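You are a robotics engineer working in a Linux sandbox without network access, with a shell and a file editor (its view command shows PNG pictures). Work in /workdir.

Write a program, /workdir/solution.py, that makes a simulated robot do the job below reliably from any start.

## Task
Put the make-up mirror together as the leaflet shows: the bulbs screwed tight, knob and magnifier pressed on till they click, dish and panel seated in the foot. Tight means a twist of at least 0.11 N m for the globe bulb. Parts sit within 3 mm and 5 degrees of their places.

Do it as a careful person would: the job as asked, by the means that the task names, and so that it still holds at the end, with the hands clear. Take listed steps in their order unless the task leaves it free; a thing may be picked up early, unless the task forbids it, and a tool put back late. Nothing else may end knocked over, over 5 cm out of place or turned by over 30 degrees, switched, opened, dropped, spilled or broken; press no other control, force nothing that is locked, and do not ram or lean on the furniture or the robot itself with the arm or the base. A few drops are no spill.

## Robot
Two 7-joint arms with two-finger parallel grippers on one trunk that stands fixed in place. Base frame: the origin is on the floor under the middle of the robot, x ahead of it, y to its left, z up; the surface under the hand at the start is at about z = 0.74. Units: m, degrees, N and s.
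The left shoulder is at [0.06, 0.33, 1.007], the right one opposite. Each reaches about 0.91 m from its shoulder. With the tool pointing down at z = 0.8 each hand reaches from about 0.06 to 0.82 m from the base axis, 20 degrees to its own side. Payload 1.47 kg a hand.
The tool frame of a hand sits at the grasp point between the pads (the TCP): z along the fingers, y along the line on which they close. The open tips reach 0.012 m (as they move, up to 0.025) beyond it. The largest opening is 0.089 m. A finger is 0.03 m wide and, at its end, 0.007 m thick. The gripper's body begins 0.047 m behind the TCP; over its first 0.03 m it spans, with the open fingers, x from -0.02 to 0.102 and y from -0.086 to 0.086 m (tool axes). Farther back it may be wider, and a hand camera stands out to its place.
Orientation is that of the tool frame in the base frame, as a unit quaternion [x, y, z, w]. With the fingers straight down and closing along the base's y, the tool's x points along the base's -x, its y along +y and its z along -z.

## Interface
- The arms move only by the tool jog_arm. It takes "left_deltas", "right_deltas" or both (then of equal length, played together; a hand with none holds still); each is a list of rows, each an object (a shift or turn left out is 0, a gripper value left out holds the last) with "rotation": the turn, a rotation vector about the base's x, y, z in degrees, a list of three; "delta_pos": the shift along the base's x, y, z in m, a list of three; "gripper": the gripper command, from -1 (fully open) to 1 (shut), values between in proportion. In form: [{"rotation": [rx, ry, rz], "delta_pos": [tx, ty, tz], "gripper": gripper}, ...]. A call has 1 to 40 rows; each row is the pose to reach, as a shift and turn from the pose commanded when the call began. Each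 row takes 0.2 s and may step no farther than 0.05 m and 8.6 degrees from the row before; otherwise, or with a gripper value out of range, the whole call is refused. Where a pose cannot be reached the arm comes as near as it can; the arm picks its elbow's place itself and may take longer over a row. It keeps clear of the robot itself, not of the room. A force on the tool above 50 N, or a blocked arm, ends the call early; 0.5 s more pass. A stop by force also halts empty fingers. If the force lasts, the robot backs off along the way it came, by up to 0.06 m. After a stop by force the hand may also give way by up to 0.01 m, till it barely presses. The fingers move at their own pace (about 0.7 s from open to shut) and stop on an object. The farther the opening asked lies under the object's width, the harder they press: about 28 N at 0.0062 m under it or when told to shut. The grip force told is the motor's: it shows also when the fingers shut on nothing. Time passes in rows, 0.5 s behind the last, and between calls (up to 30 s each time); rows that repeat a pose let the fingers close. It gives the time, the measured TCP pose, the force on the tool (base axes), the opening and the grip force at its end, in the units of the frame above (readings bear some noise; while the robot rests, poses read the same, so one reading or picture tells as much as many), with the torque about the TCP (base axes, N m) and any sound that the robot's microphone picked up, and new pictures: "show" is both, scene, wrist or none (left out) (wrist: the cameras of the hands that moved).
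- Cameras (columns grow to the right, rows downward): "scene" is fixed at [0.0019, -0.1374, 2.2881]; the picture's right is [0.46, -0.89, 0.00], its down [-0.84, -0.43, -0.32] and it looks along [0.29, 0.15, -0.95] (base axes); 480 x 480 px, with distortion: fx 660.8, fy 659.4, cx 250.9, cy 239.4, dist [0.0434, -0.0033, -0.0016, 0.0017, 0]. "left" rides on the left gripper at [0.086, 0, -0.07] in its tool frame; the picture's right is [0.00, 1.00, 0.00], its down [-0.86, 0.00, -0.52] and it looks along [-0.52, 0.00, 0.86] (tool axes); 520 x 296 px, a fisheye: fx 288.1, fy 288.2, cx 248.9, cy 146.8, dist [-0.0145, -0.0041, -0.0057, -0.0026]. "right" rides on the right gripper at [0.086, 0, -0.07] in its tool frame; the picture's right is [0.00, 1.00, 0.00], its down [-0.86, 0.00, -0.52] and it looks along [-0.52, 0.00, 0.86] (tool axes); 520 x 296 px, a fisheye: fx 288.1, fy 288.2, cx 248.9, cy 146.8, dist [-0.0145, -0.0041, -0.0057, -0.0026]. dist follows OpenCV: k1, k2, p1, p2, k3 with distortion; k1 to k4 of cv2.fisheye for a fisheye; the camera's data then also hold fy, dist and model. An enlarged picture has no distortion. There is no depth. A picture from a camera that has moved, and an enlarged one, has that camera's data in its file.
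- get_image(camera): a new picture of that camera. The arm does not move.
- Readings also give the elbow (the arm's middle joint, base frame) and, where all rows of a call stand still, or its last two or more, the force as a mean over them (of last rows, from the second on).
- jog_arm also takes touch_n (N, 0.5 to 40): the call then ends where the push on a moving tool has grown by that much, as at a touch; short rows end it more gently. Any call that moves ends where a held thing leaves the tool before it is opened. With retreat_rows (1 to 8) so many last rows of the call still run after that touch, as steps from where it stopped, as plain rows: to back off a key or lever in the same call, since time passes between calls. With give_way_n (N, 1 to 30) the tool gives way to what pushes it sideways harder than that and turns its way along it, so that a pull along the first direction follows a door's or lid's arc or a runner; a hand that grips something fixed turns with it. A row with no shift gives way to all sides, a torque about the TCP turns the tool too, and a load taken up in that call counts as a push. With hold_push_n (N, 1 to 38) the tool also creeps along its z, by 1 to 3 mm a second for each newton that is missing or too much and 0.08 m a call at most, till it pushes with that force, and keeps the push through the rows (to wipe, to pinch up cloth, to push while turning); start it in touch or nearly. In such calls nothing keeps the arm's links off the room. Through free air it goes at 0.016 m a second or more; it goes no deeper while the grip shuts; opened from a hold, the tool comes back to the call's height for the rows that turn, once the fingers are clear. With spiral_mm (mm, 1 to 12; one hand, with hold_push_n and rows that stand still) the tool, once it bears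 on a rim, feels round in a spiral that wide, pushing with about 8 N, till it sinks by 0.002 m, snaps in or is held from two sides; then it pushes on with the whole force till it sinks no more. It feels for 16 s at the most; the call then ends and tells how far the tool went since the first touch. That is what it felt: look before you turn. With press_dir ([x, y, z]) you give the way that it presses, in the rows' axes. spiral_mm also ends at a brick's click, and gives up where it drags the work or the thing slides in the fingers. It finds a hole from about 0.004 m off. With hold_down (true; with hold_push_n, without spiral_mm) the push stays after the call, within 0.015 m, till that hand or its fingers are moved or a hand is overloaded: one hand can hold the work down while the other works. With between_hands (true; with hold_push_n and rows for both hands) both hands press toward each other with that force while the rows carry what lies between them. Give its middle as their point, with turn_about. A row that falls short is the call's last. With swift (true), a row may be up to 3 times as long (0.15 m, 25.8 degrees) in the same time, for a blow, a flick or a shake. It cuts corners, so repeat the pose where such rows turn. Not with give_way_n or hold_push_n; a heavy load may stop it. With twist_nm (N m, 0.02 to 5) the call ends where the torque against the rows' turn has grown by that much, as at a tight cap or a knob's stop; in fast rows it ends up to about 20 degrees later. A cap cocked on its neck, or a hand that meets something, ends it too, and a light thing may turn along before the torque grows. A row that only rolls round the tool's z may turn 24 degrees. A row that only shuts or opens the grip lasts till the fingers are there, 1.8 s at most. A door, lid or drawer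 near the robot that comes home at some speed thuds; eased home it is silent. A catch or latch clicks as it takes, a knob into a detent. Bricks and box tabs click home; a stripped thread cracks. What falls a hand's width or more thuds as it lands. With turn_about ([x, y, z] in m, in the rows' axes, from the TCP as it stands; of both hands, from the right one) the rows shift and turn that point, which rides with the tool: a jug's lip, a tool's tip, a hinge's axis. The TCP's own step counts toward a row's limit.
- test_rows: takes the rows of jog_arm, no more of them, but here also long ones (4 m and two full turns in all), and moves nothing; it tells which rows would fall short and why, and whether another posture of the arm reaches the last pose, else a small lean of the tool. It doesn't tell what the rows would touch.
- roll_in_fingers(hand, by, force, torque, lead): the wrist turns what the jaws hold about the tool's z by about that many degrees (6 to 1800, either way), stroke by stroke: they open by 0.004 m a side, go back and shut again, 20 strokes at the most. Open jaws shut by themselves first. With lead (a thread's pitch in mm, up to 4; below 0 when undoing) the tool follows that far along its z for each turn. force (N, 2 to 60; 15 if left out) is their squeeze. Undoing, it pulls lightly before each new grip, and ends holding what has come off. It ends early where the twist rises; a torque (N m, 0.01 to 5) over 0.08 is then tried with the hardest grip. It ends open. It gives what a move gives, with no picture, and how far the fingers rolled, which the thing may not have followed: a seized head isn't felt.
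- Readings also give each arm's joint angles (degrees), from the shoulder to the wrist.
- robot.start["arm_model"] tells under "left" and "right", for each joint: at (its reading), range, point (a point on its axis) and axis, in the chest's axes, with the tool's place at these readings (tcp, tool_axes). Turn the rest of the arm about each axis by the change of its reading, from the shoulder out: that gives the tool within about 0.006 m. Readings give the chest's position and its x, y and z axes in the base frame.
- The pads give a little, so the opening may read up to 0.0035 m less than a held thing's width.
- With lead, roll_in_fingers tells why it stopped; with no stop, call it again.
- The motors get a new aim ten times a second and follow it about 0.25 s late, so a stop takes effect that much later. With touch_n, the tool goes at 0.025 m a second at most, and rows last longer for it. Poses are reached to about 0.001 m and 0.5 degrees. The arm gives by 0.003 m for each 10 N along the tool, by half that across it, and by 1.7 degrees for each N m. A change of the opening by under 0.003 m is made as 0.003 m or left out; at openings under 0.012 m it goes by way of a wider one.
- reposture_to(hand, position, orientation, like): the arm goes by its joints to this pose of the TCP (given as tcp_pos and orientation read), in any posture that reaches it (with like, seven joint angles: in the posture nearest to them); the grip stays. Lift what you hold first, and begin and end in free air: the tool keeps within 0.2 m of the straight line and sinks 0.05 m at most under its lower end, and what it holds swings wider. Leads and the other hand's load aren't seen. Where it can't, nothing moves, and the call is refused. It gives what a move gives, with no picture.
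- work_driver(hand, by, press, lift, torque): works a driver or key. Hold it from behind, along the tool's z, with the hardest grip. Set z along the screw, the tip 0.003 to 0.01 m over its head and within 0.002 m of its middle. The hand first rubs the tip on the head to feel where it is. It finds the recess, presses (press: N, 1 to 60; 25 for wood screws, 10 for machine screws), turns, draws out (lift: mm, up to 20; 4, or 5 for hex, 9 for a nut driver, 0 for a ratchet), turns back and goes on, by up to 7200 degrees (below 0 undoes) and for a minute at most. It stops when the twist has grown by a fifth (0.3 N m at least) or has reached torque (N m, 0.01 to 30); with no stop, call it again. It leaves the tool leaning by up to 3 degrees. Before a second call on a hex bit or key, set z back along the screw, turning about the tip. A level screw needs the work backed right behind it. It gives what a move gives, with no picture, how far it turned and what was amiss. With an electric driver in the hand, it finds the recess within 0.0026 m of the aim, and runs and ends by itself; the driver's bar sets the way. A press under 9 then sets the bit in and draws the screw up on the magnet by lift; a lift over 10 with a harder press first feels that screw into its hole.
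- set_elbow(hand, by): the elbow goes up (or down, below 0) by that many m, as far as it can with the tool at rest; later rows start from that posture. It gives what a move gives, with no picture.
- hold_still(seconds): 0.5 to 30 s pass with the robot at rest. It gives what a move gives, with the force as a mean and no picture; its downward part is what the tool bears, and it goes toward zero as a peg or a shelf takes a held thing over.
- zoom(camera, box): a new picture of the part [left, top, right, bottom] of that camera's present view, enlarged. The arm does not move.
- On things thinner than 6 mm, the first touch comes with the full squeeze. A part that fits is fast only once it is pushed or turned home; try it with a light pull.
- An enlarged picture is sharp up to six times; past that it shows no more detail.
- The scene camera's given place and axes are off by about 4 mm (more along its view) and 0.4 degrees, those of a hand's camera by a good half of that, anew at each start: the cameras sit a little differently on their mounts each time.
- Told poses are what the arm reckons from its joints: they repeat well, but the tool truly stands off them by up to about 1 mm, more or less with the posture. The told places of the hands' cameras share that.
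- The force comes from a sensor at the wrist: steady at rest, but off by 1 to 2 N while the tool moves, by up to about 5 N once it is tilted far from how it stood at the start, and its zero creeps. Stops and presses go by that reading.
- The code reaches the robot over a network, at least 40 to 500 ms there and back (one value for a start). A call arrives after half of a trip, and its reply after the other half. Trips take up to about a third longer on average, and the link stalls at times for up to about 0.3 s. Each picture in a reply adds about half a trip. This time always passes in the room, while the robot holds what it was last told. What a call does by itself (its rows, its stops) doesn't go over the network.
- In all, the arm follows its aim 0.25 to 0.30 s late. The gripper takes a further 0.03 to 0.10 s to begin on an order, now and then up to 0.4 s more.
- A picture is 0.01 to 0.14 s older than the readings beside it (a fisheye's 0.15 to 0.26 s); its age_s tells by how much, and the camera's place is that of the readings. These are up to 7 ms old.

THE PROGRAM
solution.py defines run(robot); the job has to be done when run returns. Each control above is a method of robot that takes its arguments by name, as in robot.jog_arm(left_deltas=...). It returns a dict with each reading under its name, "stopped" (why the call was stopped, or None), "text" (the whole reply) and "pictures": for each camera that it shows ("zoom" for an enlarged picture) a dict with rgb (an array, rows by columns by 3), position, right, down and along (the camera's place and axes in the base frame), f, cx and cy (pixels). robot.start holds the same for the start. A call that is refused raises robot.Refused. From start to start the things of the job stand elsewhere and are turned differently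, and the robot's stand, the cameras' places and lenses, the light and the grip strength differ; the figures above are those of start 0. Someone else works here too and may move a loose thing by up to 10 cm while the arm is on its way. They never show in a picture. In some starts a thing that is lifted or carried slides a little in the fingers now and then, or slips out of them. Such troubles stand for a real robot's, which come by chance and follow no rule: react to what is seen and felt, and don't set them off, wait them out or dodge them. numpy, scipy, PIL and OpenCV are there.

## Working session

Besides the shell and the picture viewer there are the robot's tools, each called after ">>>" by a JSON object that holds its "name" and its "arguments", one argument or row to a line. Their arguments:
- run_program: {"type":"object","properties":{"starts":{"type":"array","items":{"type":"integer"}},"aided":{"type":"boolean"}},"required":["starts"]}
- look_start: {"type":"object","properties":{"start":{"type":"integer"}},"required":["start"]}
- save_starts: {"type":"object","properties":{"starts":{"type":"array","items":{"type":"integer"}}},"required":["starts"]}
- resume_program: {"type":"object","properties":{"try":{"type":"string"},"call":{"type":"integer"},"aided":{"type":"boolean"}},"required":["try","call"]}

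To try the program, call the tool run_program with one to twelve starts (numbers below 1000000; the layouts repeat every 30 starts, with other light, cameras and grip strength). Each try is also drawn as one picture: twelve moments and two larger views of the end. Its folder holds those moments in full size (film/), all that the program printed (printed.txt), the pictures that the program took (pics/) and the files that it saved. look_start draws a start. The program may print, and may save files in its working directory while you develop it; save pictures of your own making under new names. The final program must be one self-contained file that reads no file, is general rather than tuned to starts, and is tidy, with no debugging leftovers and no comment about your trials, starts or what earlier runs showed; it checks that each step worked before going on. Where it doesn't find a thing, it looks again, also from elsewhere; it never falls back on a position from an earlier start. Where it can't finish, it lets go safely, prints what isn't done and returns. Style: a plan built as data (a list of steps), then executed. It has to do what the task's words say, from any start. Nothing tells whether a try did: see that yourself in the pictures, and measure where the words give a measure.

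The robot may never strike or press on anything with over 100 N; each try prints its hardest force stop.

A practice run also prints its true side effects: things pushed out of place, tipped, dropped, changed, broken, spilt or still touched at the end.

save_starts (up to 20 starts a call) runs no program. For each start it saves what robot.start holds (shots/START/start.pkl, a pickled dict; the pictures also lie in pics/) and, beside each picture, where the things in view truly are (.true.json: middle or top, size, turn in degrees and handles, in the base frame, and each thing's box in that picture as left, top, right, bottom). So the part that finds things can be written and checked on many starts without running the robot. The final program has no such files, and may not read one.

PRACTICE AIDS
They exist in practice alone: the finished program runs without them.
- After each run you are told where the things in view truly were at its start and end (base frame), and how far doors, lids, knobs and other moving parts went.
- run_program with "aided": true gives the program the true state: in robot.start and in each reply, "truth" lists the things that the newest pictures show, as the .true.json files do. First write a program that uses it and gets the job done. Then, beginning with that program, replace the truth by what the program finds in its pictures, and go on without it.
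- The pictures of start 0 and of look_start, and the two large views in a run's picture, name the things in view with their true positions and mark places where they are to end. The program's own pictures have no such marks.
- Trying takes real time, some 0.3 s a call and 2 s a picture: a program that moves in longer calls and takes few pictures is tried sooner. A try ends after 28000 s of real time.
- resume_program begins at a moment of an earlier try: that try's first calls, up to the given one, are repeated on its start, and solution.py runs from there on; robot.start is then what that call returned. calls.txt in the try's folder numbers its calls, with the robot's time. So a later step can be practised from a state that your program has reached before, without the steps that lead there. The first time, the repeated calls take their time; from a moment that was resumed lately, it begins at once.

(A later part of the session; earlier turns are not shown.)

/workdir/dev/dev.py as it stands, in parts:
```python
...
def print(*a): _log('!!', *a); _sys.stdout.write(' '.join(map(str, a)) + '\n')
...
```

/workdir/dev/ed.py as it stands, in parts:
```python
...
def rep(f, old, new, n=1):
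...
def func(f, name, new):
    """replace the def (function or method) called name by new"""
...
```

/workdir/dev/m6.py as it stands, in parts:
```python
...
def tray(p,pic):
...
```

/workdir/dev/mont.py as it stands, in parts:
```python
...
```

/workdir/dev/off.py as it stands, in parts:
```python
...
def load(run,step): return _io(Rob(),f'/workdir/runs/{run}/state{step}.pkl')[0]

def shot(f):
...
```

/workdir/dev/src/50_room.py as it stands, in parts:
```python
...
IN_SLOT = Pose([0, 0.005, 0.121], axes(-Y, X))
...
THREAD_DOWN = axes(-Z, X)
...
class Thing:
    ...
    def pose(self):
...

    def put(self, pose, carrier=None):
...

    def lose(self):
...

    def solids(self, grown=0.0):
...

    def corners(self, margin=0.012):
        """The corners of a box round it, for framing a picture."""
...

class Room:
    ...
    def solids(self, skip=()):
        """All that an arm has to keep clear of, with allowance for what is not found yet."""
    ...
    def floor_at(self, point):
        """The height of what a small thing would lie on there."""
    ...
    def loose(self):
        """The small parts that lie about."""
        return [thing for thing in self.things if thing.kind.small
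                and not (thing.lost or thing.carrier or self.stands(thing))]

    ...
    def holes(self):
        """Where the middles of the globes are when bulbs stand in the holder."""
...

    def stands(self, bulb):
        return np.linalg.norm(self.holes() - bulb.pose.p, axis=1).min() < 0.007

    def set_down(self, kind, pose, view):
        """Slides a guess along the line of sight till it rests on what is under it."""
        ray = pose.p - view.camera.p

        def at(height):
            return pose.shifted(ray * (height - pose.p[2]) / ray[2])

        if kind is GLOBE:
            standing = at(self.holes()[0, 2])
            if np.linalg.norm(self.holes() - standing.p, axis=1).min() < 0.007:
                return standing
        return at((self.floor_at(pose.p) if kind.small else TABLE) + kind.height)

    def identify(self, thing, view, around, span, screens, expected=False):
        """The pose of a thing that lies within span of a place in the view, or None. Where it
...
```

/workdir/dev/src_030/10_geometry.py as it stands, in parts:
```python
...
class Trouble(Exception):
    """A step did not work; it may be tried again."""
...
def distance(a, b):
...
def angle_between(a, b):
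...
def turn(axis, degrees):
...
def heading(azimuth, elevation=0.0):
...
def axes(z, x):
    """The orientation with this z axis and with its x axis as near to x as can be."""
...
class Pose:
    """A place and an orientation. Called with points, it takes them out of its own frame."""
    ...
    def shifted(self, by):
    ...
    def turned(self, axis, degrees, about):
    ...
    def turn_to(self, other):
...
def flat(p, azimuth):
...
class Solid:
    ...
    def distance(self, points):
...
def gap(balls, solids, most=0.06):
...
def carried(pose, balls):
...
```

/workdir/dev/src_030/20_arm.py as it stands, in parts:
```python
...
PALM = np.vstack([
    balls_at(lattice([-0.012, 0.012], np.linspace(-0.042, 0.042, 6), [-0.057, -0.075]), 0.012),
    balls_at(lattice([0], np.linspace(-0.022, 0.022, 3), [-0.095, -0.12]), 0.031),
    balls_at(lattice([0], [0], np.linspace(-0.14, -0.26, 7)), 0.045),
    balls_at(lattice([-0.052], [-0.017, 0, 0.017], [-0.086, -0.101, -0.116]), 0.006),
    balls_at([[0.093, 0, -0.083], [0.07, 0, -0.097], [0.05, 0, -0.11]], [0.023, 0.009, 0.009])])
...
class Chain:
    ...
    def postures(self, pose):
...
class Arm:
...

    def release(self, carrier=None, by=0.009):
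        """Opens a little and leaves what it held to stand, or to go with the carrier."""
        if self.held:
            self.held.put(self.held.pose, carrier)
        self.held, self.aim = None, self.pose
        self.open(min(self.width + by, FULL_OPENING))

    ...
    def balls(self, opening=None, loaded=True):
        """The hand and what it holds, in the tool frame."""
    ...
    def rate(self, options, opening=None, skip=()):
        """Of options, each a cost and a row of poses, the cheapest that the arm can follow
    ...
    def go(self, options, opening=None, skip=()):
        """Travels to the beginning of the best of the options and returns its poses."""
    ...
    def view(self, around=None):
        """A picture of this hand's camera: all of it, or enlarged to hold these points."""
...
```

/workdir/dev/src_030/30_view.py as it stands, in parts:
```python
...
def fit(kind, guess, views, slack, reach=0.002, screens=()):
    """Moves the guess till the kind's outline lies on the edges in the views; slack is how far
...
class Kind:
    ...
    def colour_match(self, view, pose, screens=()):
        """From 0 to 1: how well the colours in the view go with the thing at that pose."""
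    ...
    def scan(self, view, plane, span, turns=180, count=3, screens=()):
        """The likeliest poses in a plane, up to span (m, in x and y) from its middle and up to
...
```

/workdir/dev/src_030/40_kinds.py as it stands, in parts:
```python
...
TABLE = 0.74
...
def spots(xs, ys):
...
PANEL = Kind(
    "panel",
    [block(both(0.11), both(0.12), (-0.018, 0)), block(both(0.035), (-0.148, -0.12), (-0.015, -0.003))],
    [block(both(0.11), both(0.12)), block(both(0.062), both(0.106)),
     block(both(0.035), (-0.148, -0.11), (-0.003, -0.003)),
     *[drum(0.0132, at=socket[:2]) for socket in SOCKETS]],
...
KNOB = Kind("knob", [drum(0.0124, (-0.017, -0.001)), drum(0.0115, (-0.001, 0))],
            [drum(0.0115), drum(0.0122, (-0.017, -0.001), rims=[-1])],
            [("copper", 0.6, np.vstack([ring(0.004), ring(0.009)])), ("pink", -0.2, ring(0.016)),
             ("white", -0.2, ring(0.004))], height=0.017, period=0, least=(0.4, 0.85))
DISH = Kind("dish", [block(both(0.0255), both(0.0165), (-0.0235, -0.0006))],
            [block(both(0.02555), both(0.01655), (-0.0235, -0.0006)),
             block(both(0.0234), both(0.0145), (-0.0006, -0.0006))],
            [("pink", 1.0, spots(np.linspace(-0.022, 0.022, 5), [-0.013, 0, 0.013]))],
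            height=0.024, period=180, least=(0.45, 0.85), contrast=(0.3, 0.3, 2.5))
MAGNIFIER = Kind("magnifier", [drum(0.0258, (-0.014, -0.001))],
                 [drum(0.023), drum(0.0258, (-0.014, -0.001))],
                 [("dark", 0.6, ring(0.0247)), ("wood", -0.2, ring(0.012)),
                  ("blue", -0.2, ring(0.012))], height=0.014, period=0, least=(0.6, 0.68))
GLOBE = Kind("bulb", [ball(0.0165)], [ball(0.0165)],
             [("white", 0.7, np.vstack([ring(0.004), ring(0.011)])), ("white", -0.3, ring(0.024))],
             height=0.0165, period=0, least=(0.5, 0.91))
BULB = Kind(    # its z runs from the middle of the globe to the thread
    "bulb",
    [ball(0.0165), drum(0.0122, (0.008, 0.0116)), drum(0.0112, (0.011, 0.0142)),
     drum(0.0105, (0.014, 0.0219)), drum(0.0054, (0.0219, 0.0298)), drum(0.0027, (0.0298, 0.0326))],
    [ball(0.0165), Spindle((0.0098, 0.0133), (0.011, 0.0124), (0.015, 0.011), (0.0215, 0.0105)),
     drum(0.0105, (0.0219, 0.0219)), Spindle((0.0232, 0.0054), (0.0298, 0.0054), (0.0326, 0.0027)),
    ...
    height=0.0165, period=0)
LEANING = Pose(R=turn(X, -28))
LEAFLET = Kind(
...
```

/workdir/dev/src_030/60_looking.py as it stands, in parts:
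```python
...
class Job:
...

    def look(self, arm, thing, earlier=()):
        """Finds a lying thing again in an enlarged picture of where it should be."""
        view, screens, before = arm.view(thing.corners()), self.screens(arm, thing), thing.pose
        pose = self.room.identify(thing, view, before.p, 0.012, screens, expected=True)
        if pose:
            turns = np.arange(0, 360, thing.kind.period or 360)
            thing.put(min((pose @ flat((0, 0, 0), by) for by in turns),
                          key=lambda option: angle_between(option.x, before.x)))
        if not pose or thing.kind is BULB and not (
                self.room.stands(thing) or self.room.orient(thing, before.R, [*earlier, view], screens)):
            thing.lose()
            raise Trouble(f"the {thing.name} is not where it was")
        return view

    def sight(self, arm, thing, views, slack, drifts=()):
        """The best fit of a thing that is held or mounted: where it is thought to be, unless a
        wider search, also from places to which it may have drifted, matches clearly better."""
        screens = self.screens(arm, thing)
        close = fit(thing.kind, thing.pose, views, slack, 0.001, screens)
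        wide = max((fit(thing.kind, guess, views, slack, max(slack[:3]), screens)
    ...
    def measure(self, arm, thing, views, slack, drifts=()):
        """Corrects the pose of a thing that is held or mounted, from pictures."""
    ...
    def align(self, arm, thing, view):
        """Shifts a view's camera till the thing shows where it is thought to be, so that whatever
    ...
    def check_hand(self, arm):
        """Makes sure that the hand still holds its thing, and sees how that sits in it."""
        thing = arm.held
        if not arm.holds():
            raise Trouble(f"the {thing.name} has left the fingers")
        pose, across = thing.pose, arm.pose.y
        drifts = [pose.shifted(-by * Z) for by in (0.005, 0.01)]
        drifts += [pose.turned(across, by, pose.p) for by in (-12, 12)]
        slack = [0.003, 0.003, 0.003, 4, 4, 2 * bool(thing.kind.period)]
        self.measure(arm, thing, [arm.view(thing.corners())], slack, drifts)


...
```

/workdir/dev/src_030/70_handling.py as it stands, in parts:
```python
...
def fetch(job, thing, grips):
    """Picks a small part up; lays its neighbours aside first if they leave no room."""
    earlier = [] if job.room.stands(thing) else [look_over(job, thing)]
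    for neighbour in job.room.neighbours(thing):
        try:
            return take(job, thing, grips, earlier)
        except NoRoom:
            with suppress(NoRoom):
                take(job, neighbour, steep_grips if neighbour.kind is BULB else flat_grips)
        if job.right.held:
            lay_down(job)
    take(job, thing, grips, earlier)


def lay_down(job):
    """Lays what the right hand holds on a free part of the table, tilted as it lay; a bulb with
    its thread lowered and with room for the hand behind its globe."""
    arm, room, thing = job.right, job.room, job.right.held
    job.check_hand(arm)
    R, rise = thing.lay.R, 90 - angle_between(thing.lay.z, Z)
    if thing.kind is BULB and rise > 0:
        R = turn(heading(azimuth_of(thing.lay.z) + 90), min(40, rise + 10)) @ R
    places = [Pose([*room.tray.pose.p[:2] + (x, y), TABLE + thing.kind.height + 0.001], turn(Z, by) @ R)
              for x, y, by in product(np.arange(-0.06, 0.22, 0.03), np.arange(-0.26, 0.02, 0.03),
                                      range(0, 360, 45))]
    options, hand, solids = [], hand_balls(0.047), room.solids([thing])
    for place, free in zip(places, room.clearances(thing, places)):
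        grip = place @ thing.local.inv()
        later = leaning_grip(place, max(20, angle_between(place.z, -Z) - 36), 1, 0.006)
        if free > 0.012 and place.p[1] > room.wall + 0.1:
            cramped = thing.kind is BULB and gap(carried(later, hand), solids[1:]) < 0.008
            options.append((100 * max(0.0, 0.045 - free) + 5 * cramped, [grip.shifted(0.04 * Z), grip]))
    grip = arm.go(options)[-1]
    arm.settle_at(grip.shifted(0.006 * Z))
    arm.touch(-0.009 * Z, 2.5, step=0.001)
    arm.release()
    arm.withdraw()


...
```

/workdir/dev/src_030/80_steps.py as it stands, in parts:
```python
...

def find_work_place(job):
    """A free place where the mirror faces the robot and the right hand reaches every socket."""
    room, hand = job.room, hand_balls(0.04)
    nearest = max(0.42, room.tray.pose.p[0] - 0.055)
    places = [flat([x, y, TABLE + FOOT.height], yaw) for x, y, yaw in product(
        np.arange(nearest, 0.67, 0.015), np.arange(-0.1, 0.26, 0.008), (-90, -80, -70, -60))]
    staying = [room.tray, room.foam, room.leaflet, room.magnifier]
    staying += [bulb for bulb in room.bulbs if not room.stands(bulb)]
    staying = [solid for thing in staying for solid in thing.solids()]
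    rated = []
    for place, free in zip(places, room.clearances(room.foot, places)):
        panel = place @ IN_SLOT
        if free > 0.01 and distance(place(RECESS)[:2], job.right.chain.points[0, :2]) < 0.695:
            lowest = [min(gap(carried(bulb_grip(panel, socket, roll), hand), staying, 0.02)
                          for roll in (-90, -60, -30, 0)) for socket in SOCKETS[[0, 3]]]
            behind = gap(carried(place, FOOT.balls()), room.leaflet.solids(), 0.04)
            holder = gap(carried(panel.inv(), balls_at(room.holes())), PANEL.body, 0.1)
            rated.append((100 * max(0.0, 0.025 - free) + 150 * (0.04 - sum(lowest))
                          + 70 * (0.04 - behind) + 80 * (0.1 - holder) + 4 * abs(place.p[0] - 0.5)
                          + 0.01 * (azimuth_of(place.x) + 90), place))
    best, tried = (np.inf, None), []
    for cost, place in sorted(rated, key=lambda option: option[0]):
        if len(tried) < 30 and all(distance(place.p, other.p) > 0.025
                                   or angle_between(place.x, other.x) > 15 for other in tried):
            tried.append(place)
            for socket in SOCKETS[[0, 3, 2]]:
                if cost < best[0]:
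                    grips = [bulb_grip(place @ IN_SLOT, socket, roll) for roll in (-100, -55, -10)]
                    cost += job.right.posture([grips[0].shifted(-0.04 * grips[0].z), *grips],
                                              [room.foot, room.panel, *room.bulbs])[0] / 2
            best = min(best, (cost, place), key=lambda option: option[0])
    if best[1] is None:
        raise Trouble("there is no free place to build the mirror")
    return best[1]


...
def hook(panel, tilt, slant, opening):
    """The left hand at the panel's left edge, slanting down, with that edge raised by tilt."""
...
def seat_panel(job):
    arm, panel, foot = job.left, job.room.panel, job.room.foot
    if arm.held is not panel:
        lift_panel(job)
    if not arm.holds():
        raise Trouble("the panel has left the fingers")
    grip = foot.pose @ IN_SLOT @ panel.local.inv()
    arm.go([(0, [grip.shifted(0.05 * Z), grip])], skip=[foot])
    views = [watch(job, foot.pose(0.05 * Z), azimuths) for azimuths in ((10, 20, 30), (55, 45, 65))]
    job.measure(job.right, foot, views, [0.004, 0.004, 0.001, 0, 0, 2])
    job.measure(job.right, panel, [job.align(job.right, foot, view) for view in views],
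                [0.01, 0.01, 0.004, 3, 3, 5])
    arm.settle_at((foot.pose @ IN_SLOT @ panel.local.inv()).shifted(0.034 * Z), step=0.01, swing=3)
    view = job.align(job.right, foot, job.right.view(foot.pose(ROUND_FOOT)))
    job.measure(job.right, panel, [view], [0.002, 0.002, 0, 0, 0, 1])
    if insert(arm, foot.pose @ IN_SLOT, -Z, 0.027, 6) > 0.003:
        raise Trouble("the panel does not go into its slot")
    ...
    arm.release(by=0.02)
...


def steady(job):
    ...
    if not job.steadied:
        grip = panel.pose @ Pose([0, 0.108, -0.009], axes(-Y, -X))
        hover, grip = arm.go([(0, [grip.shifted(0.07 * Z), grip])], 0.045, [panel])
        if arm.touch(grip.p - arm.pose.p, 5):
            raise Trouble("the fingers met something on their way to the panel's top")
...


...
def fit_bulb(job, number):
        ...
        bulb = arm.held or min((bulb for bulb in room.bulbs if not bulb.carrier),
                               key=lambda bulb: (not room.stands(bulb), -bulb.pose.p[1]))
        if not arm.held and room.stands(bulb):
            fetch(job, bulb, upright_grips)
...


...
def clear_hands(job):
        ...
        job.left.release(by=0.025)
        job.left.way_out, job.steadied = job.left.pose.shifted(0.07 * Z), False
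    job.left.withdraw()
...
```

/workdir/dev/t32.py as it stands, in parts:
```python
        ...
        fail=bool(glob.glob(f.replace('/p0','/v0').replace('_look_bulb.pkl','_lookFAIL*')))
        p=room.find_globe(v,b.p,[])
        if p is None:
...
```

```bash
cd /workdir/dev; cat > t33.py <<'EOF'
from off import *
L="""028_start12/p0181 028_start2/p0681 028_start3/p0441 028_start9/p0414 029_start13/p0412 029_start13/p0513 029_start15/p0708 029_start17/p0220 029_start18/p0555 029_start19/p0659 029_start3/p0317 030_start11/p0228 030_start14/p0026 030_start16/p0436 030_start18/p0033 030_start18/p0519 030_start4/p0032 030_start5/p0023 030_start7/p0026 030_start7/p0033 030_start7/p0112 029_start7/p0115 029_start3/p0025 029_start3/p0033 029_start18/p0023""".split()
for n in L:
    f=glob.glob('/workdir/runs/'+n+'_look_bulb.pkl')[0]
    vs,b,a,d=shot(f); v=vs[-1]
    plane=Pose(b.p,axes(v.camera.p-b.p,X))
    S=[fit(GLOBE,g,[v],[0.005,0.005,0.012,0,0,0],0.003) for g in (plane,*GLOBE.scan(v,plane,0.024))]
    print(n,'dist %.2f'%distance(b.p,v.camera.p),*['| %s m%.2f s%.2f c%.2f'%((1000*(s.pose.p-a.p)).round(1),s.match,s.seen,GLOBE.colour_match(v,s.pose)) for s in S[:3]])
EOF
python3 t33.py;  python3 mont.py 5 320 $(for n in 028_start12/v0181 028_start2/v0681 028_start3/v0441 028_start9/v0414 029_start13/v0513 029_start17/v0220 029_start18/v0555  030_start14/v0026 030_start16/v0436 030_start18/v0033 030_start4/v0032 029_start3/v0025 029_start18/v0023 029_start7/v0115 029_start3/v0033; do ls ../runs/${n}_look*bulb*.jpg | tail -1; done)
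```

```text
028_start12/p0181 dist 0.14 | [-0.2 -0.2  0.3] m0.76 s1.00 c0.45 | [-0.2 -0.2  0.3] m0.76 s1.00 c0.45 | [-14.5  -8.   -9.2] m0.09 s1.00 c0.28
028_start2/p0681 dist 0.16 | [-0.  -0.1  0. ] m0.73 s1.00 c0.52 | [-0.  -0.1  0. ] m0.73 s1.00 c0.52 | [ -7.6 -13.8  -8.4] m0.25 s1.00 c0.74
028_start3/p0441 dist 0.14 | [-1.   0.4 -0.4] m0.89 s1.00 c0.43 | [-1.   0.4 -0.4] m0.89 s1.00 c0.43 | [ 13.  -12.6 -23.4] m0.13 s1.00 c0.56
028_start9/p0414 dist 0.15 | [-0.   0.4 -1.4] m0.70 s1.00 c0.48 | [-0.   0.4 -1.4] m0.70 s1.00 c0.48 | [-15.1 -10.9  17.6] m0.25 s1.00 c0.58
029_start13/p0412 dist 0.14 | [-0. -0. -0.] m0.73 s1.00 c0.59 | [-0. -0. -0.] m0.73 s1.00 c0.59 | [-13.4 -15.7  27.2] m0.24 s0.97 c0.27
029_start13/p0513 dist 0.16 | [ 0.   0.2 -0.6] m0.69 s1.00 c0.58 | [ 0.   0.2 -0.6] m0.69 s1.00 c0.58 | [-20.    1.4 -12.3] m0.38 s1.00 c0.81
029_start15/p0708 dist 0.13 | [ 2.   1.7 -1.4] m0.85 s1.00 c0.36 | [ 2.   1.7 -1.3] m0.85 s1.00 c0.36 | [ -4.2  -1.2 -13.3] m0.10 s1.00 c0.26
029_start17/p0220 dist 0.15 | [-0. -0.  0.] m0.75 s1.00 c0.48 | [-0.  -0.   0.1] m0.75 s1.00 c0.48 | [ -6.1 -17.8 -24. ] m0.18 s1.00 c0.25
029_start18/p0555 dist 0.13 | [ 2.1  1.2 -0.4] m0.83 s1.00 c0.38 | [1.6 0.6 0.1] m0.83 s1.00 c0.38 | [ 2.4  1.5 -0.7] m0.76 s1.00 c0.37
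029_start19/p0659 dist 0.14 | [-2.6 -0.4 -0.7] m0.88 s1.00 c0.49 | [-2.6 -0.4 -0.7] m0.88 s1.00 c0.49 | [-1.5  9.9 -1.3] m0.21 s1.00 c0.45
029_start3/p0317 dist 0.15 | [-0.1 -0.1 -0.1] m0.87 s1.00 c0.56 | [-0.1 -0.1 -0.1] m0.87 s1.00 c0.56 | [-25.3  22.1 -17.3] m0.41 s0.85 c0.28
030_start11/p0228 dist 0.14 | [-0.1 -0.1  0.2] m0.70 s1.00 c0.42 | [-0.2 -0.1  0.2] m0.71 s1.00 c0.42 | [-13.4 -20.  -16.3] m0.05 s1.00 c0.30
030_start14/p0026 dist 0.49 | [6.4 4.3 1.3] m0.33 s1.00 c1.00 | [6.4 4.3 1.3] m0.33 s1.00 c1.00 | [29.  -8.1 14. ] m0.18 s1.00 c0.23
030_start16/p0436 dist 0.15 | [ 0.2  0.2 -0.4] m0.66 s1.00 c0.56 | [ 0.2  0.2 -0.4] m0.66 s1.00 c0.56 | [-12.1 -11.6   2.7] m0.22 s1.00 c0.52
030_start18/p0033 dist 0.47 | [ 5.7 -1.5 -9.6] m0.40 s1.00 c0.98 | [ 4.1 -0.9 -6.8] m0.40 s1.00 c0.98
030_start18/p0519 dist 0.14 | [ 1.9  1.8 -1.4] m0.82 s1.00 c0.50 | [ 1.9  1.8 -1.4] m0.82 s1.00 c0.50 | [ 2.2  2.1 -1.6] m0.79 s1.00 c0.49
030_start4/p0032 dist 0.44 | [1.1 3.2 6.8] m0.32 s1.00 c1.00 | [ 1.   0.9 -2.4] m0.31 s1.00 c0.99 | [-16.4  28.3   2.6] m0.14 s1.00 c0.24
030_start5/p0023 dist 0.50 | [-6.9  5.5 11.8] m0.66 s0.72 c1.00 | [-6.7  5.3 11.5] m0.66 s0.72 c1.00
030_start7/p0026 dist 0.51 | [ 0.7 -0.5 -1. ] m0.28 s1.00 c0.89 | [-16.7  -4.7  13.4] m0.28 s1.00 c0.99 | [14.  16.2 11.3] m0.25 s1.00 c0.26
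030_start7/p0033 dist 0.43 | [-9.8 -3.8 22.1] m0.44 s1.00 c0.99 | [-9.8 -3.8 22.1] m0.44 s1.00 c0.99 | [20.1 16.1  8.2] m0.16 s1.00 c0.27
030_start7/p0112 dist 0.21 | [ 6.1  1.4 12.4] m0.14 s1.00 c0.30 | [-12.7  -0.5  19.4] m0.31 s1.00 c0.98 | [ 8.1 20.8 19.4] m0.27 s1.00 c0.25
029_start7/p0115 dist 0.21 | [ 7.6  0.2 14.8] m0.17 s1.00 c0.32 | [-15.    0.5  15.1] m0.32 s1.00 c0.99 | [ 6.3 17.7  5.6] m0.32 s1.00 c0.23
029_start3/p0025 dist 0.51 | [-7.9 -0.8 11.3] m0.33 s1.00 c0.98 | [-10.6  -0.9  15.2] m0.27 s1.00 c0.98
029_start3/p0033 dist 0.44 | [-0.2 -1.4  4.9] m0.28 s1.00 c0.99 | [ 2.2 -1.4 -1.5] m0.26 s1.00 c0.99 | [19.  21.3  6.9] m0.13 s1.00 c0.23
029_start18/p0023 dist 0.56 | [-3.1  1.2  2.5] m0.25 s1.00 c0.94 | [-2.8  1.8  0.9] m0.31 s1.00 c0.98
```

View /workdir/dev/m.png

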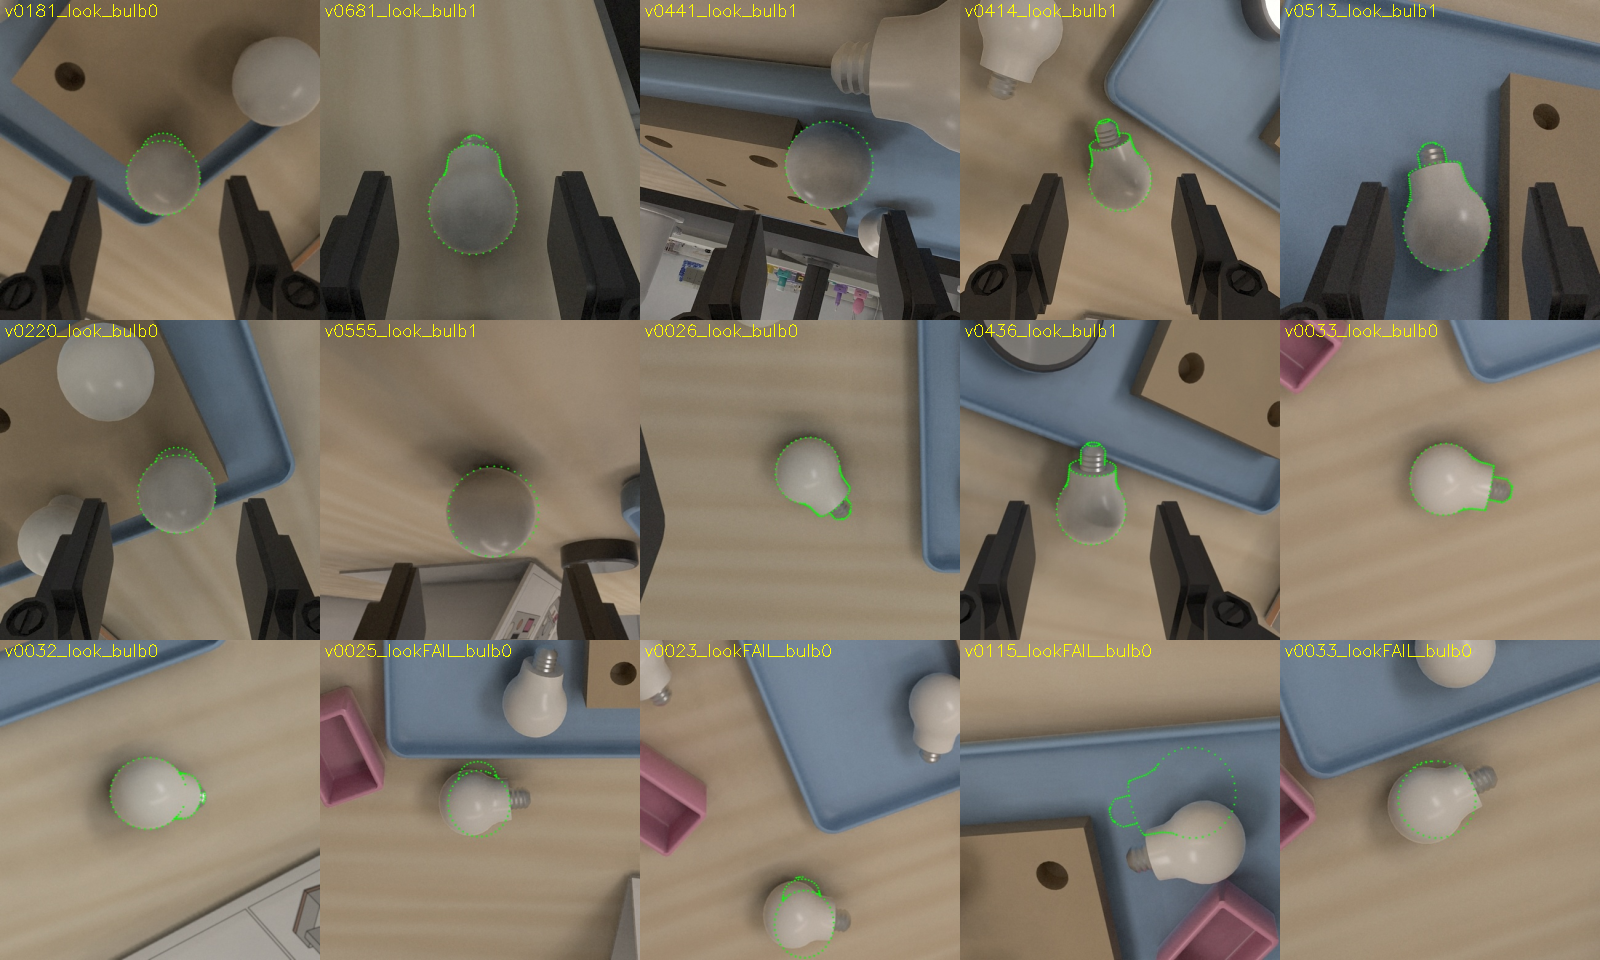

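```bash
cd /workdir/dev; python3 - <<'EOF'
from ed import *
func('50','find_globe','''
    def find_globe(self, view, around, screens):
        """The pose of a globe near a place in an enlarged view, or None. Its size tells whether
        it rests on its side or is higher up, as when the bulb stands on its tip."""
        plane = Pose(around, axes(view.camera.p - around, X))
        guesses = [guess @ Pose(by) for guess in GLOBE.scan(view, plane, 0.024, 0, 2, screens)
                   for by in spots([-0.004, 0, 0.004], [-0.004, 0, 0.004])]
        found = max((fit(GLOBE, guess, [view], [0.005, 0.005, 0.012, 0, 0, 0], 0.003, screens)
                     for guess in (plane, *guesses)), key=lambda found: found.evidence)
        resting = self.set_down(GLOBE, found.pose, view).p
        raised = found.pose.p[2] - resting[2]
        if (found.seen < 0.3 or found.match < (0.5 if raised < 0.005 else 0.72)
                or not -0.006 < raised < 0.024
                or GLOBE.colour_match(view, found.pose, screens) + 5 * found.match < 3.4):
            return None
        if raised < 0.005:
            found = fit(GLOBE, Pose(resting), [view], [0.005, 0.005, 0, 0, 0, 0], 0.002, screens)
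        return Pose(found.pose.p, THREAD_DOWN)
''')
EOF
sed -i 's/p=room.find_globe(v,b.p,\[\])/p=room.find_globe(v,b.p,[]); p=p and p.p/' t32.py; time python3 t32.py | grep -v 030_start14/p0[456]
```

```text
  both fail 028_start11/p0096_look_bulb.pkl
  gained 028_start11/p0516_look_bulb.pkl [ 0.4752 -0.1611  0.7605] [-5.7 19.2  0. ]
DIFF 028_start12/p0520_look_bulb.pkl [ 0.6857 -0.1641  0.7549] [ 0.2 -0.1  1.6] 2
  gained 028_start12/p0677_look_bulb.pkl [ 0.5958 -0.1483  0.7605] [ 2. 23.  0.]
  gained 028_start12/p0720_look_bulb.pkl [ 0.4674 -0.3123  0.7565] [ -8.2 -22.7   0.6]
  both fail 028_start2/p0657_look_bulb.pkl
  gained 028_start3/p0023_look_bulb.pkl [ 0.6369 -0.187   0.7565] [-3.1 -6.   0. ]
  gained 028_start3/p0032_look_bulb.pkl [ 0.6373 -0.1871  0.7565] [ 1. -5. -0.]
  gained 028_start3/p0533_look_bulb.pkl [ 0.468  -0.1616  0.7605] [ 4.8 19.3 -0. ]
028_start5 no state
  gained 028_start7/p0024_look_bulb.pkl [ 0.6365 -0.1499  0.7605] [-6.6 -6.9 -0. ]
  gained 028_start7/p0034_look_bulb.pkl [ 0.637  -0.1495  0.7605] [-1.5 -6.2 -0. ]
  gained 029_start13/p0490_look_bulb.pkl [ 0.3813 -0.1418  0.7605] [-5.2 21.1  0. ]
DIFF 029_start14/p0025_look_bulb.pkl [ 0.6669 -0.1095  0.7565] [-16.9  -5.   19. ] 1
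DIFF 029_start17/p0673_look_bulb.pkl [ 0.3665 -0.2843  0.7543] [ 0.1 -0.1  2.2] 2
  gained 029_start18/p0023_look_bulb.pkl [ 0.6928 -0.3073  0.7565] [-8.6 -3.5  0. ]
DIFF 029_start18/p0555_look_bulb.pkl [ 0.6907 -0.3061  0.7568] [ 2.   1.1 -0.3] 2
DIFF 029_start18/p0605_look_bulb.pkl [ 0.7511 -0.2427  0.7582] [-0.5  0.1 -1.7] 2
  gained 029_start19/p0091_look_bulb.pkl [ 0.4757 -0.2145  0.7605] [-17.7  -2.9  -0. ]
  gained 029_start3/p0025_look_bulb.pkl [ 0.6373 -0.1872  0.7565] [-0.7 -5.1  0. ]
  gained 029_start3/p0033_look_bulb.pkl [ 0.6376 -0.1871  0.7565] [ 0.9 -5.2 -0. ]
LOST 029_start5/p0023_look_bulb.pkl [ 0.5557 -0.4034  0.7565]
  gained 029_start7/p0026_look_bulb.pkl [ 0.6369 -0.1497  0.7605] [-5.3 -7.2  0. ]
  gained 029_start7/p0033_look_bulb.pkl [ 0.6367 -0.1496  0.7605] [-2.1 -6.4 -0. ]
  gained 029_start7/p0115_look_bulb.pkl [ 0.617  -0.1544  0.7605] [-19.9  -4.4  -0. ]
  both fail 030_start0/p0511_look_bulb.pkl
  both fail 030_start11/p0109_look_bulb.pkl
  gained 030_start11/p0550_look_bulb.pkl [ 0.475  -0.161   0.7605] [-6.  19.4  0. ]
DIFF 030_start14/p0025_look_bulb.pkl [ 0.666  -0.1099  0.7565] [-16.   -4.7  18. ] 1
DIFF 030_start16/p0740_look_bulb.pkl [ 0.5482 -0.3488  0.7582] [ 0.1  0.1 -1.7] 2
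  gained 030_start18/p0022_look_bulb.pkl [ 0.6922 -0.3068  0.7565] [-8.4 -3.5  0. ]
  gained 030_start2/p0504_look_bulb.pkl [ 0.3762 -0.1591  0.7605] [19.3  4.4  0. ]
LOST 030_start5/p0023_look_bulb.pkl [ 0.556  -0.403   0.7565]
  gained 030_start6/p0102_look_bulb.pkl [ 0.4483 -0.2396  0.7605] [16.8  6.   0. ]
  gained 030_start6/p0104_look_bulb.pkl [ 0.4484 -0.2396  0.7605] [ 6.1 -5.9 -0. ]
  gained 030_start7/p0026_look_bulb.pkl [ 0.6371 -0.1499  0.7605] [-6.7 -7.7  0. ]
  gained 030_start7/p0033_look_bulb.pkl [ 0.6369 -0.1496  0.7605] [-1.8 -6.2 -0. ]
  gained 030_start7/p0112_look_bulb.pkl [ 0.6166 -0.1548  0.7605] [-20.9  -4.9  -0. ]
480 [ 0.0012  0.4809 16.6687]
real	1m6.569s
user	1m5.860s
sys	0m0.856s
```

```bash
cd /workdir/dev; python3 - <<'EOF'
from ed import *
func('50','orient','''
    def orient(self, globe, before, views, screens):
        """The pose of the loose bulb with this globe, or None if it is no bulb at all; before is
        its orientation when it was last seen."""
        slack = [0.003, 0.003, 0.008 if len(views) > 1 else 0, 0, 0, 0]
        middle = fit(GLOBE, Pose(globe.p), views, slack, 0.003, screens).pose.p
        guesses = [Pose(middle, before)]
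        for rise in (80, 50, 25, 0, -19, -50, -85):
            around = [Pose(middle, axes(heading(azimuth, rise), heading(azimuth + 90)))
                      for azimuth in range(0, 360, 12)]
            around.sort(key=lambda pose: -sum(BULB.colour_match(view, pose) for view in views))
            guesses += around[:5]
        lowest, slack = self.floor_at(middle) - 0.004, [0.002, 0.002, 0.002, 8, 8, 0]
        found = max((fit(BULB, guess, views, slack, 0.002, screens) for guess in guesses
                     if guess(BULB_TIP)[2] > lowest), key=lambda found: found.evidence)
        return Pose(middle, found.pose.R) if found.match > 0.55 else None
''')
rep('40','LEANING = Pose(R=turn(X, -28))','BULB_TIP = 0.0326 * Z\nLEANING = Pose(R=turn(X, -28))')
func('50','stands','''
    def stands(self, bulb):
        """Whether a bulb with this pose stands in the holder."""
        return np.linalg.norm(self.holes() - bulb.p, axis=1).min() < 0.007
''')
rep('50','or self.stands(thing))]','or self.stands(thing.pose))]')
rep('50','''        if kind is GLOBE:
            standing = at(self.holes()[0, 2])
            if np.linalg.norm(self.holes() - standing.p, axis=1).min() < 0.007:
                return standing
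''','''        if kind is GLOBE and self.stands(at(self.holes()[0, 2])):
            return at(self.holes()[0, 2])
''')
func('60','look','''
    def look(self, arm, thing, earlier=()):
        """Finds a lying thing again in an enlarged picture of where it should be."""
        room, before = self.room, thing.pose
        view, screens = arm.view(thing.corners()), self.screens(arm, thing)
        if thing.kind is not BULB:
            pose = room.identify(thing, view, before.p, 0.012, screens, expected=True)
        else:
            pose = room.find_globe(view, before.p, screens)
            if pose and not room.stands(pose):
                pose = room.orient(pose, before.R, [*earlier, view], screens)
        if not pose:
            thing.lose()
            raise Trouble(f"the {thing.name} is not where it was")
        turns = np.arange(0, 360, thing.kind.period or 360)
        thing.put(min((pose @ flat((0, 0, 0), by) for by in turns),
                      key=lambda option: angle_between(option.x, before.x)))
        return view
''')
rep('60','room.stands(thing)','room.stands(pose)')
rep('70','job.room.stands(thing)','job.room.stands(thing.pose)')
rep('80','if not room.stands(bulb)]','if not room.stands(bulb.pose)]')
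rep('80','(not room.stands(bulb), -bulb.pose.p[1]))','(not room.stands(bulb.pose), -bulb.pose.p[1]))')
rep('80','if not arm.held and room.stands(bulb):','if not arm.held and angle_between(bulb.pose.z, -Z) < 10:')
rep('70','''    places = [Pose([*room.tray.pose.p[:2] + (x, y), TABLE + thing.kind.height + 0.001], turn(Z, by) @ R)
''','''    height = TABLE + 0.001 + (carried(Pose(R=R), thing.kind.balls()) @ [0, 0, -1, 1]).max()
    places = [Pose([*room.tray.pose.p[:2] + (x, y), height], turn(Z, by) @ R)
''')
EOF
grep -n "stands(" src/*.py
cat > t34.py <<'EOF'
from off import *
job=load('030_start5',6)
arm,panel=job.left,job.room.panel
for side in (-1,1):
  for tilt in (0,8,-8,15,-15,25,-25,35,-35):
    grip=panel.pose@Pose([0,0.108,-0.009],turn(Z,tilt)@axes(-Y,side*X))
    r=arm.rate([(0,[grip.shifted(-0.05*grip.z),grip])],0.045,[panel])
    print(side,tilt,grip.z.round(2),grip.x.round(2),len(arm.chain.postures(grip)),len(arm.chain.postures(grip.shifted(0.07*Z))),r[0], gap(carried(grip,PALM),panel.solids()))
for k in (KNOB,DISH,MAGNIFIER,BULB): print(k.name,(carried(Pose(),k.balls())@[0,0,-1,1]).max(),k.height)
EOF
python3 t34.py
```

```text
src/50_room.py:92:                and not (thing.lost or thing.carrier or self.stands(thing.pose))]
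src/50_room.py:103:    def stands(self, bulb):
src/50_room.py:114:        if kind is GLOBE and self.stands(at(self.holes()[0, 2])):
src/60_looking.py:43:            if pose and not room.stands(pose):
src/60_looking.py:167:            if kind.small and not (kind is BULB and room.stands(pose)):
src/70_handling.py:54:    earlier = [] if job.room.stands(thing.pose) else [look_over(job, thing)]
src/80_steps.py:24:    staying += [bulb for bulb in room.bulbs if not room.stands(bulb.pose)]
src/80_steps.py:388:                               key=lambda bulb: (not room.stands(bulb.pose), -bulb.pose.p[1]))
-1 0 [-0. -0. -1.] [-0.01  1.   -0.  ] 9 0 2.112638499390499 0.03299999999999999
-1 8 [ 0.   -0.14 -0.99] [-0.01  0.99 -0.14] 9 9 1.3902410467301247 0.030775202706748783
-1 -8 [-0.    0.14 -0.99] [-0.01  0.99  0.14] 9 0 inf 0.030775202706748755
-1 15 [ 0.   -0.26 -0.97] [-0.01  0.97 -0.26] 9 9 1.347829485281819 0.021121215908615147
-1 -15 [-0.    0.26 -0.97] [-0.01  0.97  0.26] 0 0 inf 0.027951943557246655
-1 25 [ 0.   -0.42 -0.91] [-0.01  0.91 -0.42] 9 9 1.2679045292273505 0.002687585839724317
-1 -25 [-0.    0.42 -0.91] [-0.01  0.91  0.42] 0 0 inf 0.022588124720200674
-1 35 [ 0.01 -0.57 -0.82] [-0.01  0.82 -0.57] 9 9 1.1671023782706793 -0.008960228641854927
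-1 -35 [-0.01  0.57 -0.82] [-0.01  0.82  0.57] 0 0 inf 0.015808749288259965
1 0 [-0. -0. -1.] [ 0.01 -1.    0.  ] 9 0 1.7899855454515166 0.03299999999999999
1 8 [ 0.   -0.14 -0.99] [ 0.01 -0.99  0.14] 9 10 1.0760829072667495 0.030775202706748783
1 -8 [-0.    0.14 -0.99] [ 0.01 -0.99 -0.14] 9 0 inf 0.030775202706748755
1 15 [ 0.   -0.26 -0.97] [ 0.01 -0.97  0.26] 9 9 1.0336568913982205 0.027951943557246683
1 -15 [-0.    0.26 -0.97] [ 0.01 -0.97 -0.26] 0 0 inf 0.021121215908615334
1 25 [ 0.   -0.42 -0.91] [ 0.01 -0.91  0.42] 9 9 0.9537160791008972 0.02258812472020073
1 -25 [-0.    0.42 -0.91] [ 0.01 -0.91 -0.42] 0 0 inf 0.002687585839724397
1 35 [ 0.01 -0.57 -0.82] [ 0.01 -0.82  0.57] 9 9 0.8529008180682168 0.015808749288259993
1 -35 [-0.01  0.57 -0.82] [ 0.01 -0.82 -0.57] 0 0 inf -0.008960228641854933
knob 0.017 0.017
dish 0.0235 0.024
magnifier 0.014 0.014
bulb 0.0165 0.0165
```

```bash
cd /workdir/dev; python3 - <<'EOF'
from ed import *
rep('80','''def find_work_place(job):''','''def top_grip(panel, tilt):
    """The left hand's way down to the upright panel's top, leaning to its own side by tilt."""
    grip = panel @ Pose([0, 0.108, -0.009], turn(Z, tilt) @ axes(-Y, -X))
    return [grip.shifted(-0.06 * grip.z), grip]


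def find_work_place(job):''')
rep('80','''            tried.append(place)
''','''            tried.append(place)
            if not len(job.left.chain.postures(top_grip(place @ IN_SLOT, 5)[0])):
                continue
''')
rep('80','''        grip = panel.pose @ Pose([0, 0.108, -0.009], axes(-Y, -X))
        hover, grip = arm.go([(0, [grip.shifted(0.07 * Z), grip])], 0.045, [panel])
''','''        options = [(tilt / 3, top_grip(panel.pose, tilt)) for tilt in (0, 8, 16)]
        _, grip = arm.go(options, 0.045, [panel])
''')
rep('80','job.left.pose.shifted(0.07 * Z), False','job.left.pose @ Pose(-0.06 * Z), False')
rep('80','''    job.measure(job.right, panel, [job.align(job.right, foot, view) for view in views],
                [0.01, 0.01, 0.004, 3, 3, 5])''','''    views = [job.align(job.right, foot, view) for view in views]
    job.measure(job.right, panel, views, [0.01, 0.01, 0.004, 3, 3, 5], arm.slips(4))''')
rep('80','''    job.measure(job.right, panel, [view], [0.002, 0.002, 0, 0, 0, 1])
''','''    job.measure(job.right, panel, [view], [0.002, 0.002, 0, 0, 0, 1])
''')
rep('60','''        pose, across = thing.pose, arm.pose.y
        drifts = [pose.shifted(-by * Z) for by in (0.005, 0.01)]
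        drifts += [pose.turned(across, by, pose.p) for by in (-12, 12)]
''','')
rep('60','[arm.view(thing.corners())], slack, drifts)','[arm.view(thing.corners())], slack, arm.slips(6))')
rep('20','''    def release(self, carrier=None, by=0.009):''','''    def slips(self, swing):
        """Poses to which the thing in the fingers may have slid or swung."""
        pose = self.held.pose
        pivot = pose.p if self.held.kind.small else self.pose.p
        return [pose.turned(self.pose.y, by * swing, pivot).shifted(-drop * Z)
                for by, drop in product((-2, -1, 0, 1, 2), (0, 0.005, 0.01))]

    def release(self, carrier=None, by=0.009):''')
EOF
cat > t35.py <<'EOF'
from off import *
job=load('030_start11',6)
for n in ('0175','0184','0192','0200'):
    vs,b,a,d=shot(glob.glob(f'/workdir/runs/030_start11/p{n}_measure_panel.pkl')[0])
    grip=b@hook(Pose(),0,0,0.018)
    t=time.time()
    S=[fit(PANEL,b.turned(grip.y,by*4,grip.p).shifted(-drop*Z),vs,[0.01,0.01,0.004,3,3,5],0.01) for by,drop in product((-2,-1,0,1,2),(0,.005,.01))]
    print(n,[round(s.match,2) for s in S],'%.1fs'%(time.time()-t)); s=max(S,key=lambda s:s.evidence); print((s.pose.p-b.p)*1000,b.turn_to(s.pose))
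EOF
python3 t35.py; grep -h "measure.*panel" ../runs/0{28,29,30}*/log.txt | awk '{print}' | grep -E "0\.94[0-9]+\]" | sed 's/.* d / d /' | sort | uniq | head -50
```

```text
0175 [np.float64(0.81), np.float64(0.81), np.float64(0.25), np.float64(0.81), np.float64(0.81), np.float64(0.81), np.float64(0.3), np.float64(0.81), np.float64(0.81), np.float64(0.29), np.float64(0.29), np.float64(0.29), np.float64(0.24), np.float64(0.19), np.float64(0.19)] 0.5s
[ -0.455   -2.0348 -11.7538] [ 5.0601  0.7589 -0.193 ]
0184 [np.float64(0.82), np.float64(0.82), np.float64(0.3), np.float64(0.82), np.float64(0.82), np.float64(0.82), np.float64(0.31), np.float64(0.82), np.float64(0.82), np.float64(0.31), np.float64(0.31), np.float64(0.32), np.float64(0.25), np.float64(0.26), np.float64(0.18)] 0.5s
[  0.0808  -1.7433 -11.3387] [ 5.1546  0.8234 -0.1228]
0192 [np.float64(0.82), np.float64(0.82), np.float64(0.28), np.float64(0.82), np.float64(0.82), np.float64(0.82), np.float64(0.3), np.float64(0.82), np.float64(0.82), np.float64(0.3), np.float64(0.32), np.float64(0.31), np.float64(0.28), np.float64(0.21), np.float64(0.19)] 0.5s
[  0.0258  -1.6946 -11.5921] [ 5.2205  0.6973 -0.1011]
0200 [np.float64(0.84), np.float64(0.84), np.float64(0.33), np.float64(0.84), np.float64(0.84), np.float64(0.84), np.float64(0.84), np.float64(0.84), np.float64(0.84), np.float64(0.24), np.float64(0.34), np.float64(0.34), np.float64(0.18), np.float64(0.24), np.float64(0.23)] 0.5s
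[ -0.2892  -1.8429 -11.9888] [ 5.366   0.5823 -0.2592]
 d [-0.0 -0.4 -0.8] rot [0.8 -0.2 -0.3] m [0.91 0.91] seen [0.61]
 d [-0.1 -1.9 1.0] rot [0.2 -0.3 -0.3] m [0.87 0.87] seen [0.65]
 d [-0.2 -2.4 -1.2] rot [0.2 -0.7 0.1] m [0.84 0.85] seen [0.65]
 d [-0.3 -1.4 -0.0] rot [0.4 -0.3 0.7] m [0.87 0.87] seen [0.65]
 d [-0.3 -1.4 -1.9] rot [0.3 0.1 -0.4] m [0.82 0.82] seen [0.55]
 d [-0.3 -2.1 -0.2] rot [-0.7 -0.4 0.0] m [0.87 0.86] seen [0.64]
 d [-0.3 -2.8 2.2] rot [-0.0 -0.4 0.2] m [0.88 0.88] seen [0.63]
 d [-0.3 0.1 -0.7] rot [0.5 0.0 -0.0] m [0.88 0.88] seen [0.55]
 d [-0.4 -1.5 -0.8] rot [0.8 -0.2 0.1] m [0.80 0.80] seen [0.60]
 d [-0.5 -2.5 -0.3] rot [0.3 -0.5 0.0] m [0.89 0.89] seen [0.64]
 d [-0.6 0.5 -0.2] rot [0.3 0.0 -0.4] m [0.75 0.77] seen [0.63]
 d [-0.7 0.1 -2.2] rot [1.3 0.1 -0.2] m [0.81 0.81] seen [0.59]
 d [-0.7 0.7 -1.0] rot [0.8 -0.5 -0.2] m [0.90 0.90] seen [0.64]
 d [-0.8 -2.1 0.8] rot [0.7 -0.3 0.4] m [0.90 0.90] seen [0.65]
 d [-0.9 -4.3 0.8] rot [-0.2 -0.1 -0.1] m [0.79 0.80] seen [0.64]
 d [-1.1 -0.2 -1.7] rot [1.1 0.1 -0.2] m [0.88 0.88] seen [0.58]
 d [-1.1 -1.1 -1.7] rot [1.1 -0.2 -0.6] m [0.80 0.80] seen [0.59]
 d [-1.1 0.2 -0.7] rot [0.4 -0.1 -0.1] m [0.73 0.78] seen [0.64]
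 d [-1.5 -3.8 -0.0] rot [-0.0 -0.4 -0.1] m [0.73 0.75] seen [0.65]
 d [-1.6 -3.1 -1.6] rot [0.3 -0.3 0.2] m [0.68 0.69] seen [0.64]
 d [0.0 -0.2 -0.5] rot [0.1 -0.4 0.3] m [0.85 0.85] seen [0.65]
 d [0.0 0.0 0.0] rot [0.0 0.0 0.0] m [0.28 0.30] seen [0.59]
 d [0.0 0.0 0.0] rot [0.0 0.0 0.0] m [0.29 0.31] seen [0.58]
 d [0.0 0.0 0.0] rot [0.0 0.0 0.0] m [0.30 0.33] seen [0.58]
 d [0.1 -0.2 -1.3] rot [0.2 -0.1 0.0] m [0.89 0.89] seen [0.60]
 d [0.1 0.1 -0.8] rot [0.4 -0.3 -0.1] m [0.92 0.92] seen [0.65]
 d [0.6 -2.0 -1.3] rot [0.7 -0.1 -0.0] m [0.89 0.89] seen [0.54]
 d [0.7 -2.5 0.8] rot [0.2 -0.4 0.1] m [0.89 0.90] seen [0.65]
 d [0.9 -4.0 1.6] rot [0.0 -0.6 0.1] m [0.85 0.87] seen [0.63]
 d [1.7 0.2 -1.1] rot [0.7 -0.4 0.3] m [0.87 0.87] seen [0.65]
 d [1.7 1.2 0.7] rot [0.8 -0.2 0.3] m [0.87 0.87] seen [0.58]
 d [1.9 0.5 -2.7] rot [1.5 -0.2 0.2] m [0.90 0.90] seen [0.65]
 d [2.0 -0.4 -0.2] rot [0.5 -0.1 -0.5] m [0.88 0.88] seen [0.59]
```

```bash
cd /workdir/dev; awk 'length>100{print FILENAME":"FNR": "$0}' src/*.py; python3 -m pyflakes --version; python3 -m pycodestyle --version; for f in src/*.py; do echo "$f: $(tail -n 3 $f | cat -A | cut -c1-30 | tr '\n' '|')"; done
```

```text
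src/10_geometry.py:173:         around = np.arctan2(eye[1], eye[0]) + np.repeat([-1, 1], len(self.z)) * np.arccos(cos.clip(-1, 1))
src/10_geometry.py:211:     for i in np.flatnonzero((np.maximum(low - middles, middles - high) - reaches).max(axis=1) < most):
src/20_arm.py:40:     parts = [(0.016, y, y + 0.007, z - 0.045, z), (0.009, y + 0.007, y + 0.0135, z - 0.045, z - 0.009),
src/20_arm.py:461:         """Brings the camera to one of the places, each with its cost, and turns it on the target."""
src/40_kinds.py:35:     [block(both(0.11), both(0.12), (-0.018, 0)), block(both(0.035), (-0.148, -0.12), (-0.015, -0.003))],
src/60_looking.py:99:     near = [("left" if thing is room.panel else "right", thing.pose.p[:2] - [0.1, 0], thing.pose.p[:2])
src/60_looking.py:118:             room.tray.put(room.identify(room.tray, view, room.tray.pose.p, 0.1, job.screens(arm, room.tray))
src/60_looking.py:160:                   for base in (room.foot, room.foam) if kind.small and thing.local and not base.lost]
src/60_looking.py:161:         pose = next(filter(None, (room.identify(thing, view, *area, screens) for area in areas)), None)
src/70_handling.py:84:             options.append((100 * max(0.0, 0.045 - free) + 5 * cramped, [grip.shifted(0.04 * Z), grip]))
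src/70_handling.py:106:                                                 (0, 0.005, -0.005, 0.01, -0.01), (0, 0.002, -0.002)):
src/70_handling.py:158:             (0, 15, -15, -30), (1, -1), (0.003, 0.009), (0, 13, -13), (0, 15, -15, 24, -24), (0, 1)):
src/80_steps.py:194:             lifted.shifted(-0.17 * Z), *[lifted.turned(lifted.z, by, lifted.p) for by in (0, 45, 90)]]
src/80_steps.py:198:     """Gets one finger under the panel's edge, raises that edge, grips it and stands the panel up."""
src/80_steps.py:279:     views = [watch(job, panel.pose(-0.03 * Y), azimuths) for azimuths in ((50, 40, 60), (10, 20, 30))]
src/80_steps.py:297:             grips = [bulb_grip(panel.pose, socket, roll + more) @ Pose(GLOBE_IN_HAND) @ bulb.local.inv()
src/80_steps.py:411:     grips = [panel.pose @ ON_PEG @ flat((0, 0, 0), by) @ thing.local.inv() for by in range(0, 360, 5)]
src/80_steps.py:412:     _, grip = arm.go([(1 - grip.x[2], [grip.shifted(0.045 * panel.pose.z), grip]) for grip in grips])
src/90_plan.py:18:     *[Step(f"screw in bulb {i + 1}", fit_bulb, (socket,)) for i, socket in enumerate((2, 5, 1, 4, 0, 3))],
src/10_geometry.py:     return np.stack(np.meshgri|$|$|
src/20_arm.py:         return View(self.call(|$|$|
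src/30_view.py:         return hand(points), w|$|$|
src/40_kinds.py:      ("wood", 0.3, spots(np.li|     ("wood", 0.2, spots([-0.2|    cell=0.004, least=(0.72, 0|
src/50_room.py:         wood = (wood * view.sh|        self.wall = min(self.w|$|
src/60_looking.py:     if room.foam.lost and not |        room.foam.put(room.pan|$|
src/70_handling.py:             feed()$|    return short()$|$|
src/80_steps.py:     job.left.withdraw()$|    job.left.park()$|$|
src/90_plan.py:             print("Not done: "|            return$|    print("The mirror is put t|
python3.13: No module named pyflakes
python3.13: No module named pycodestyle
```

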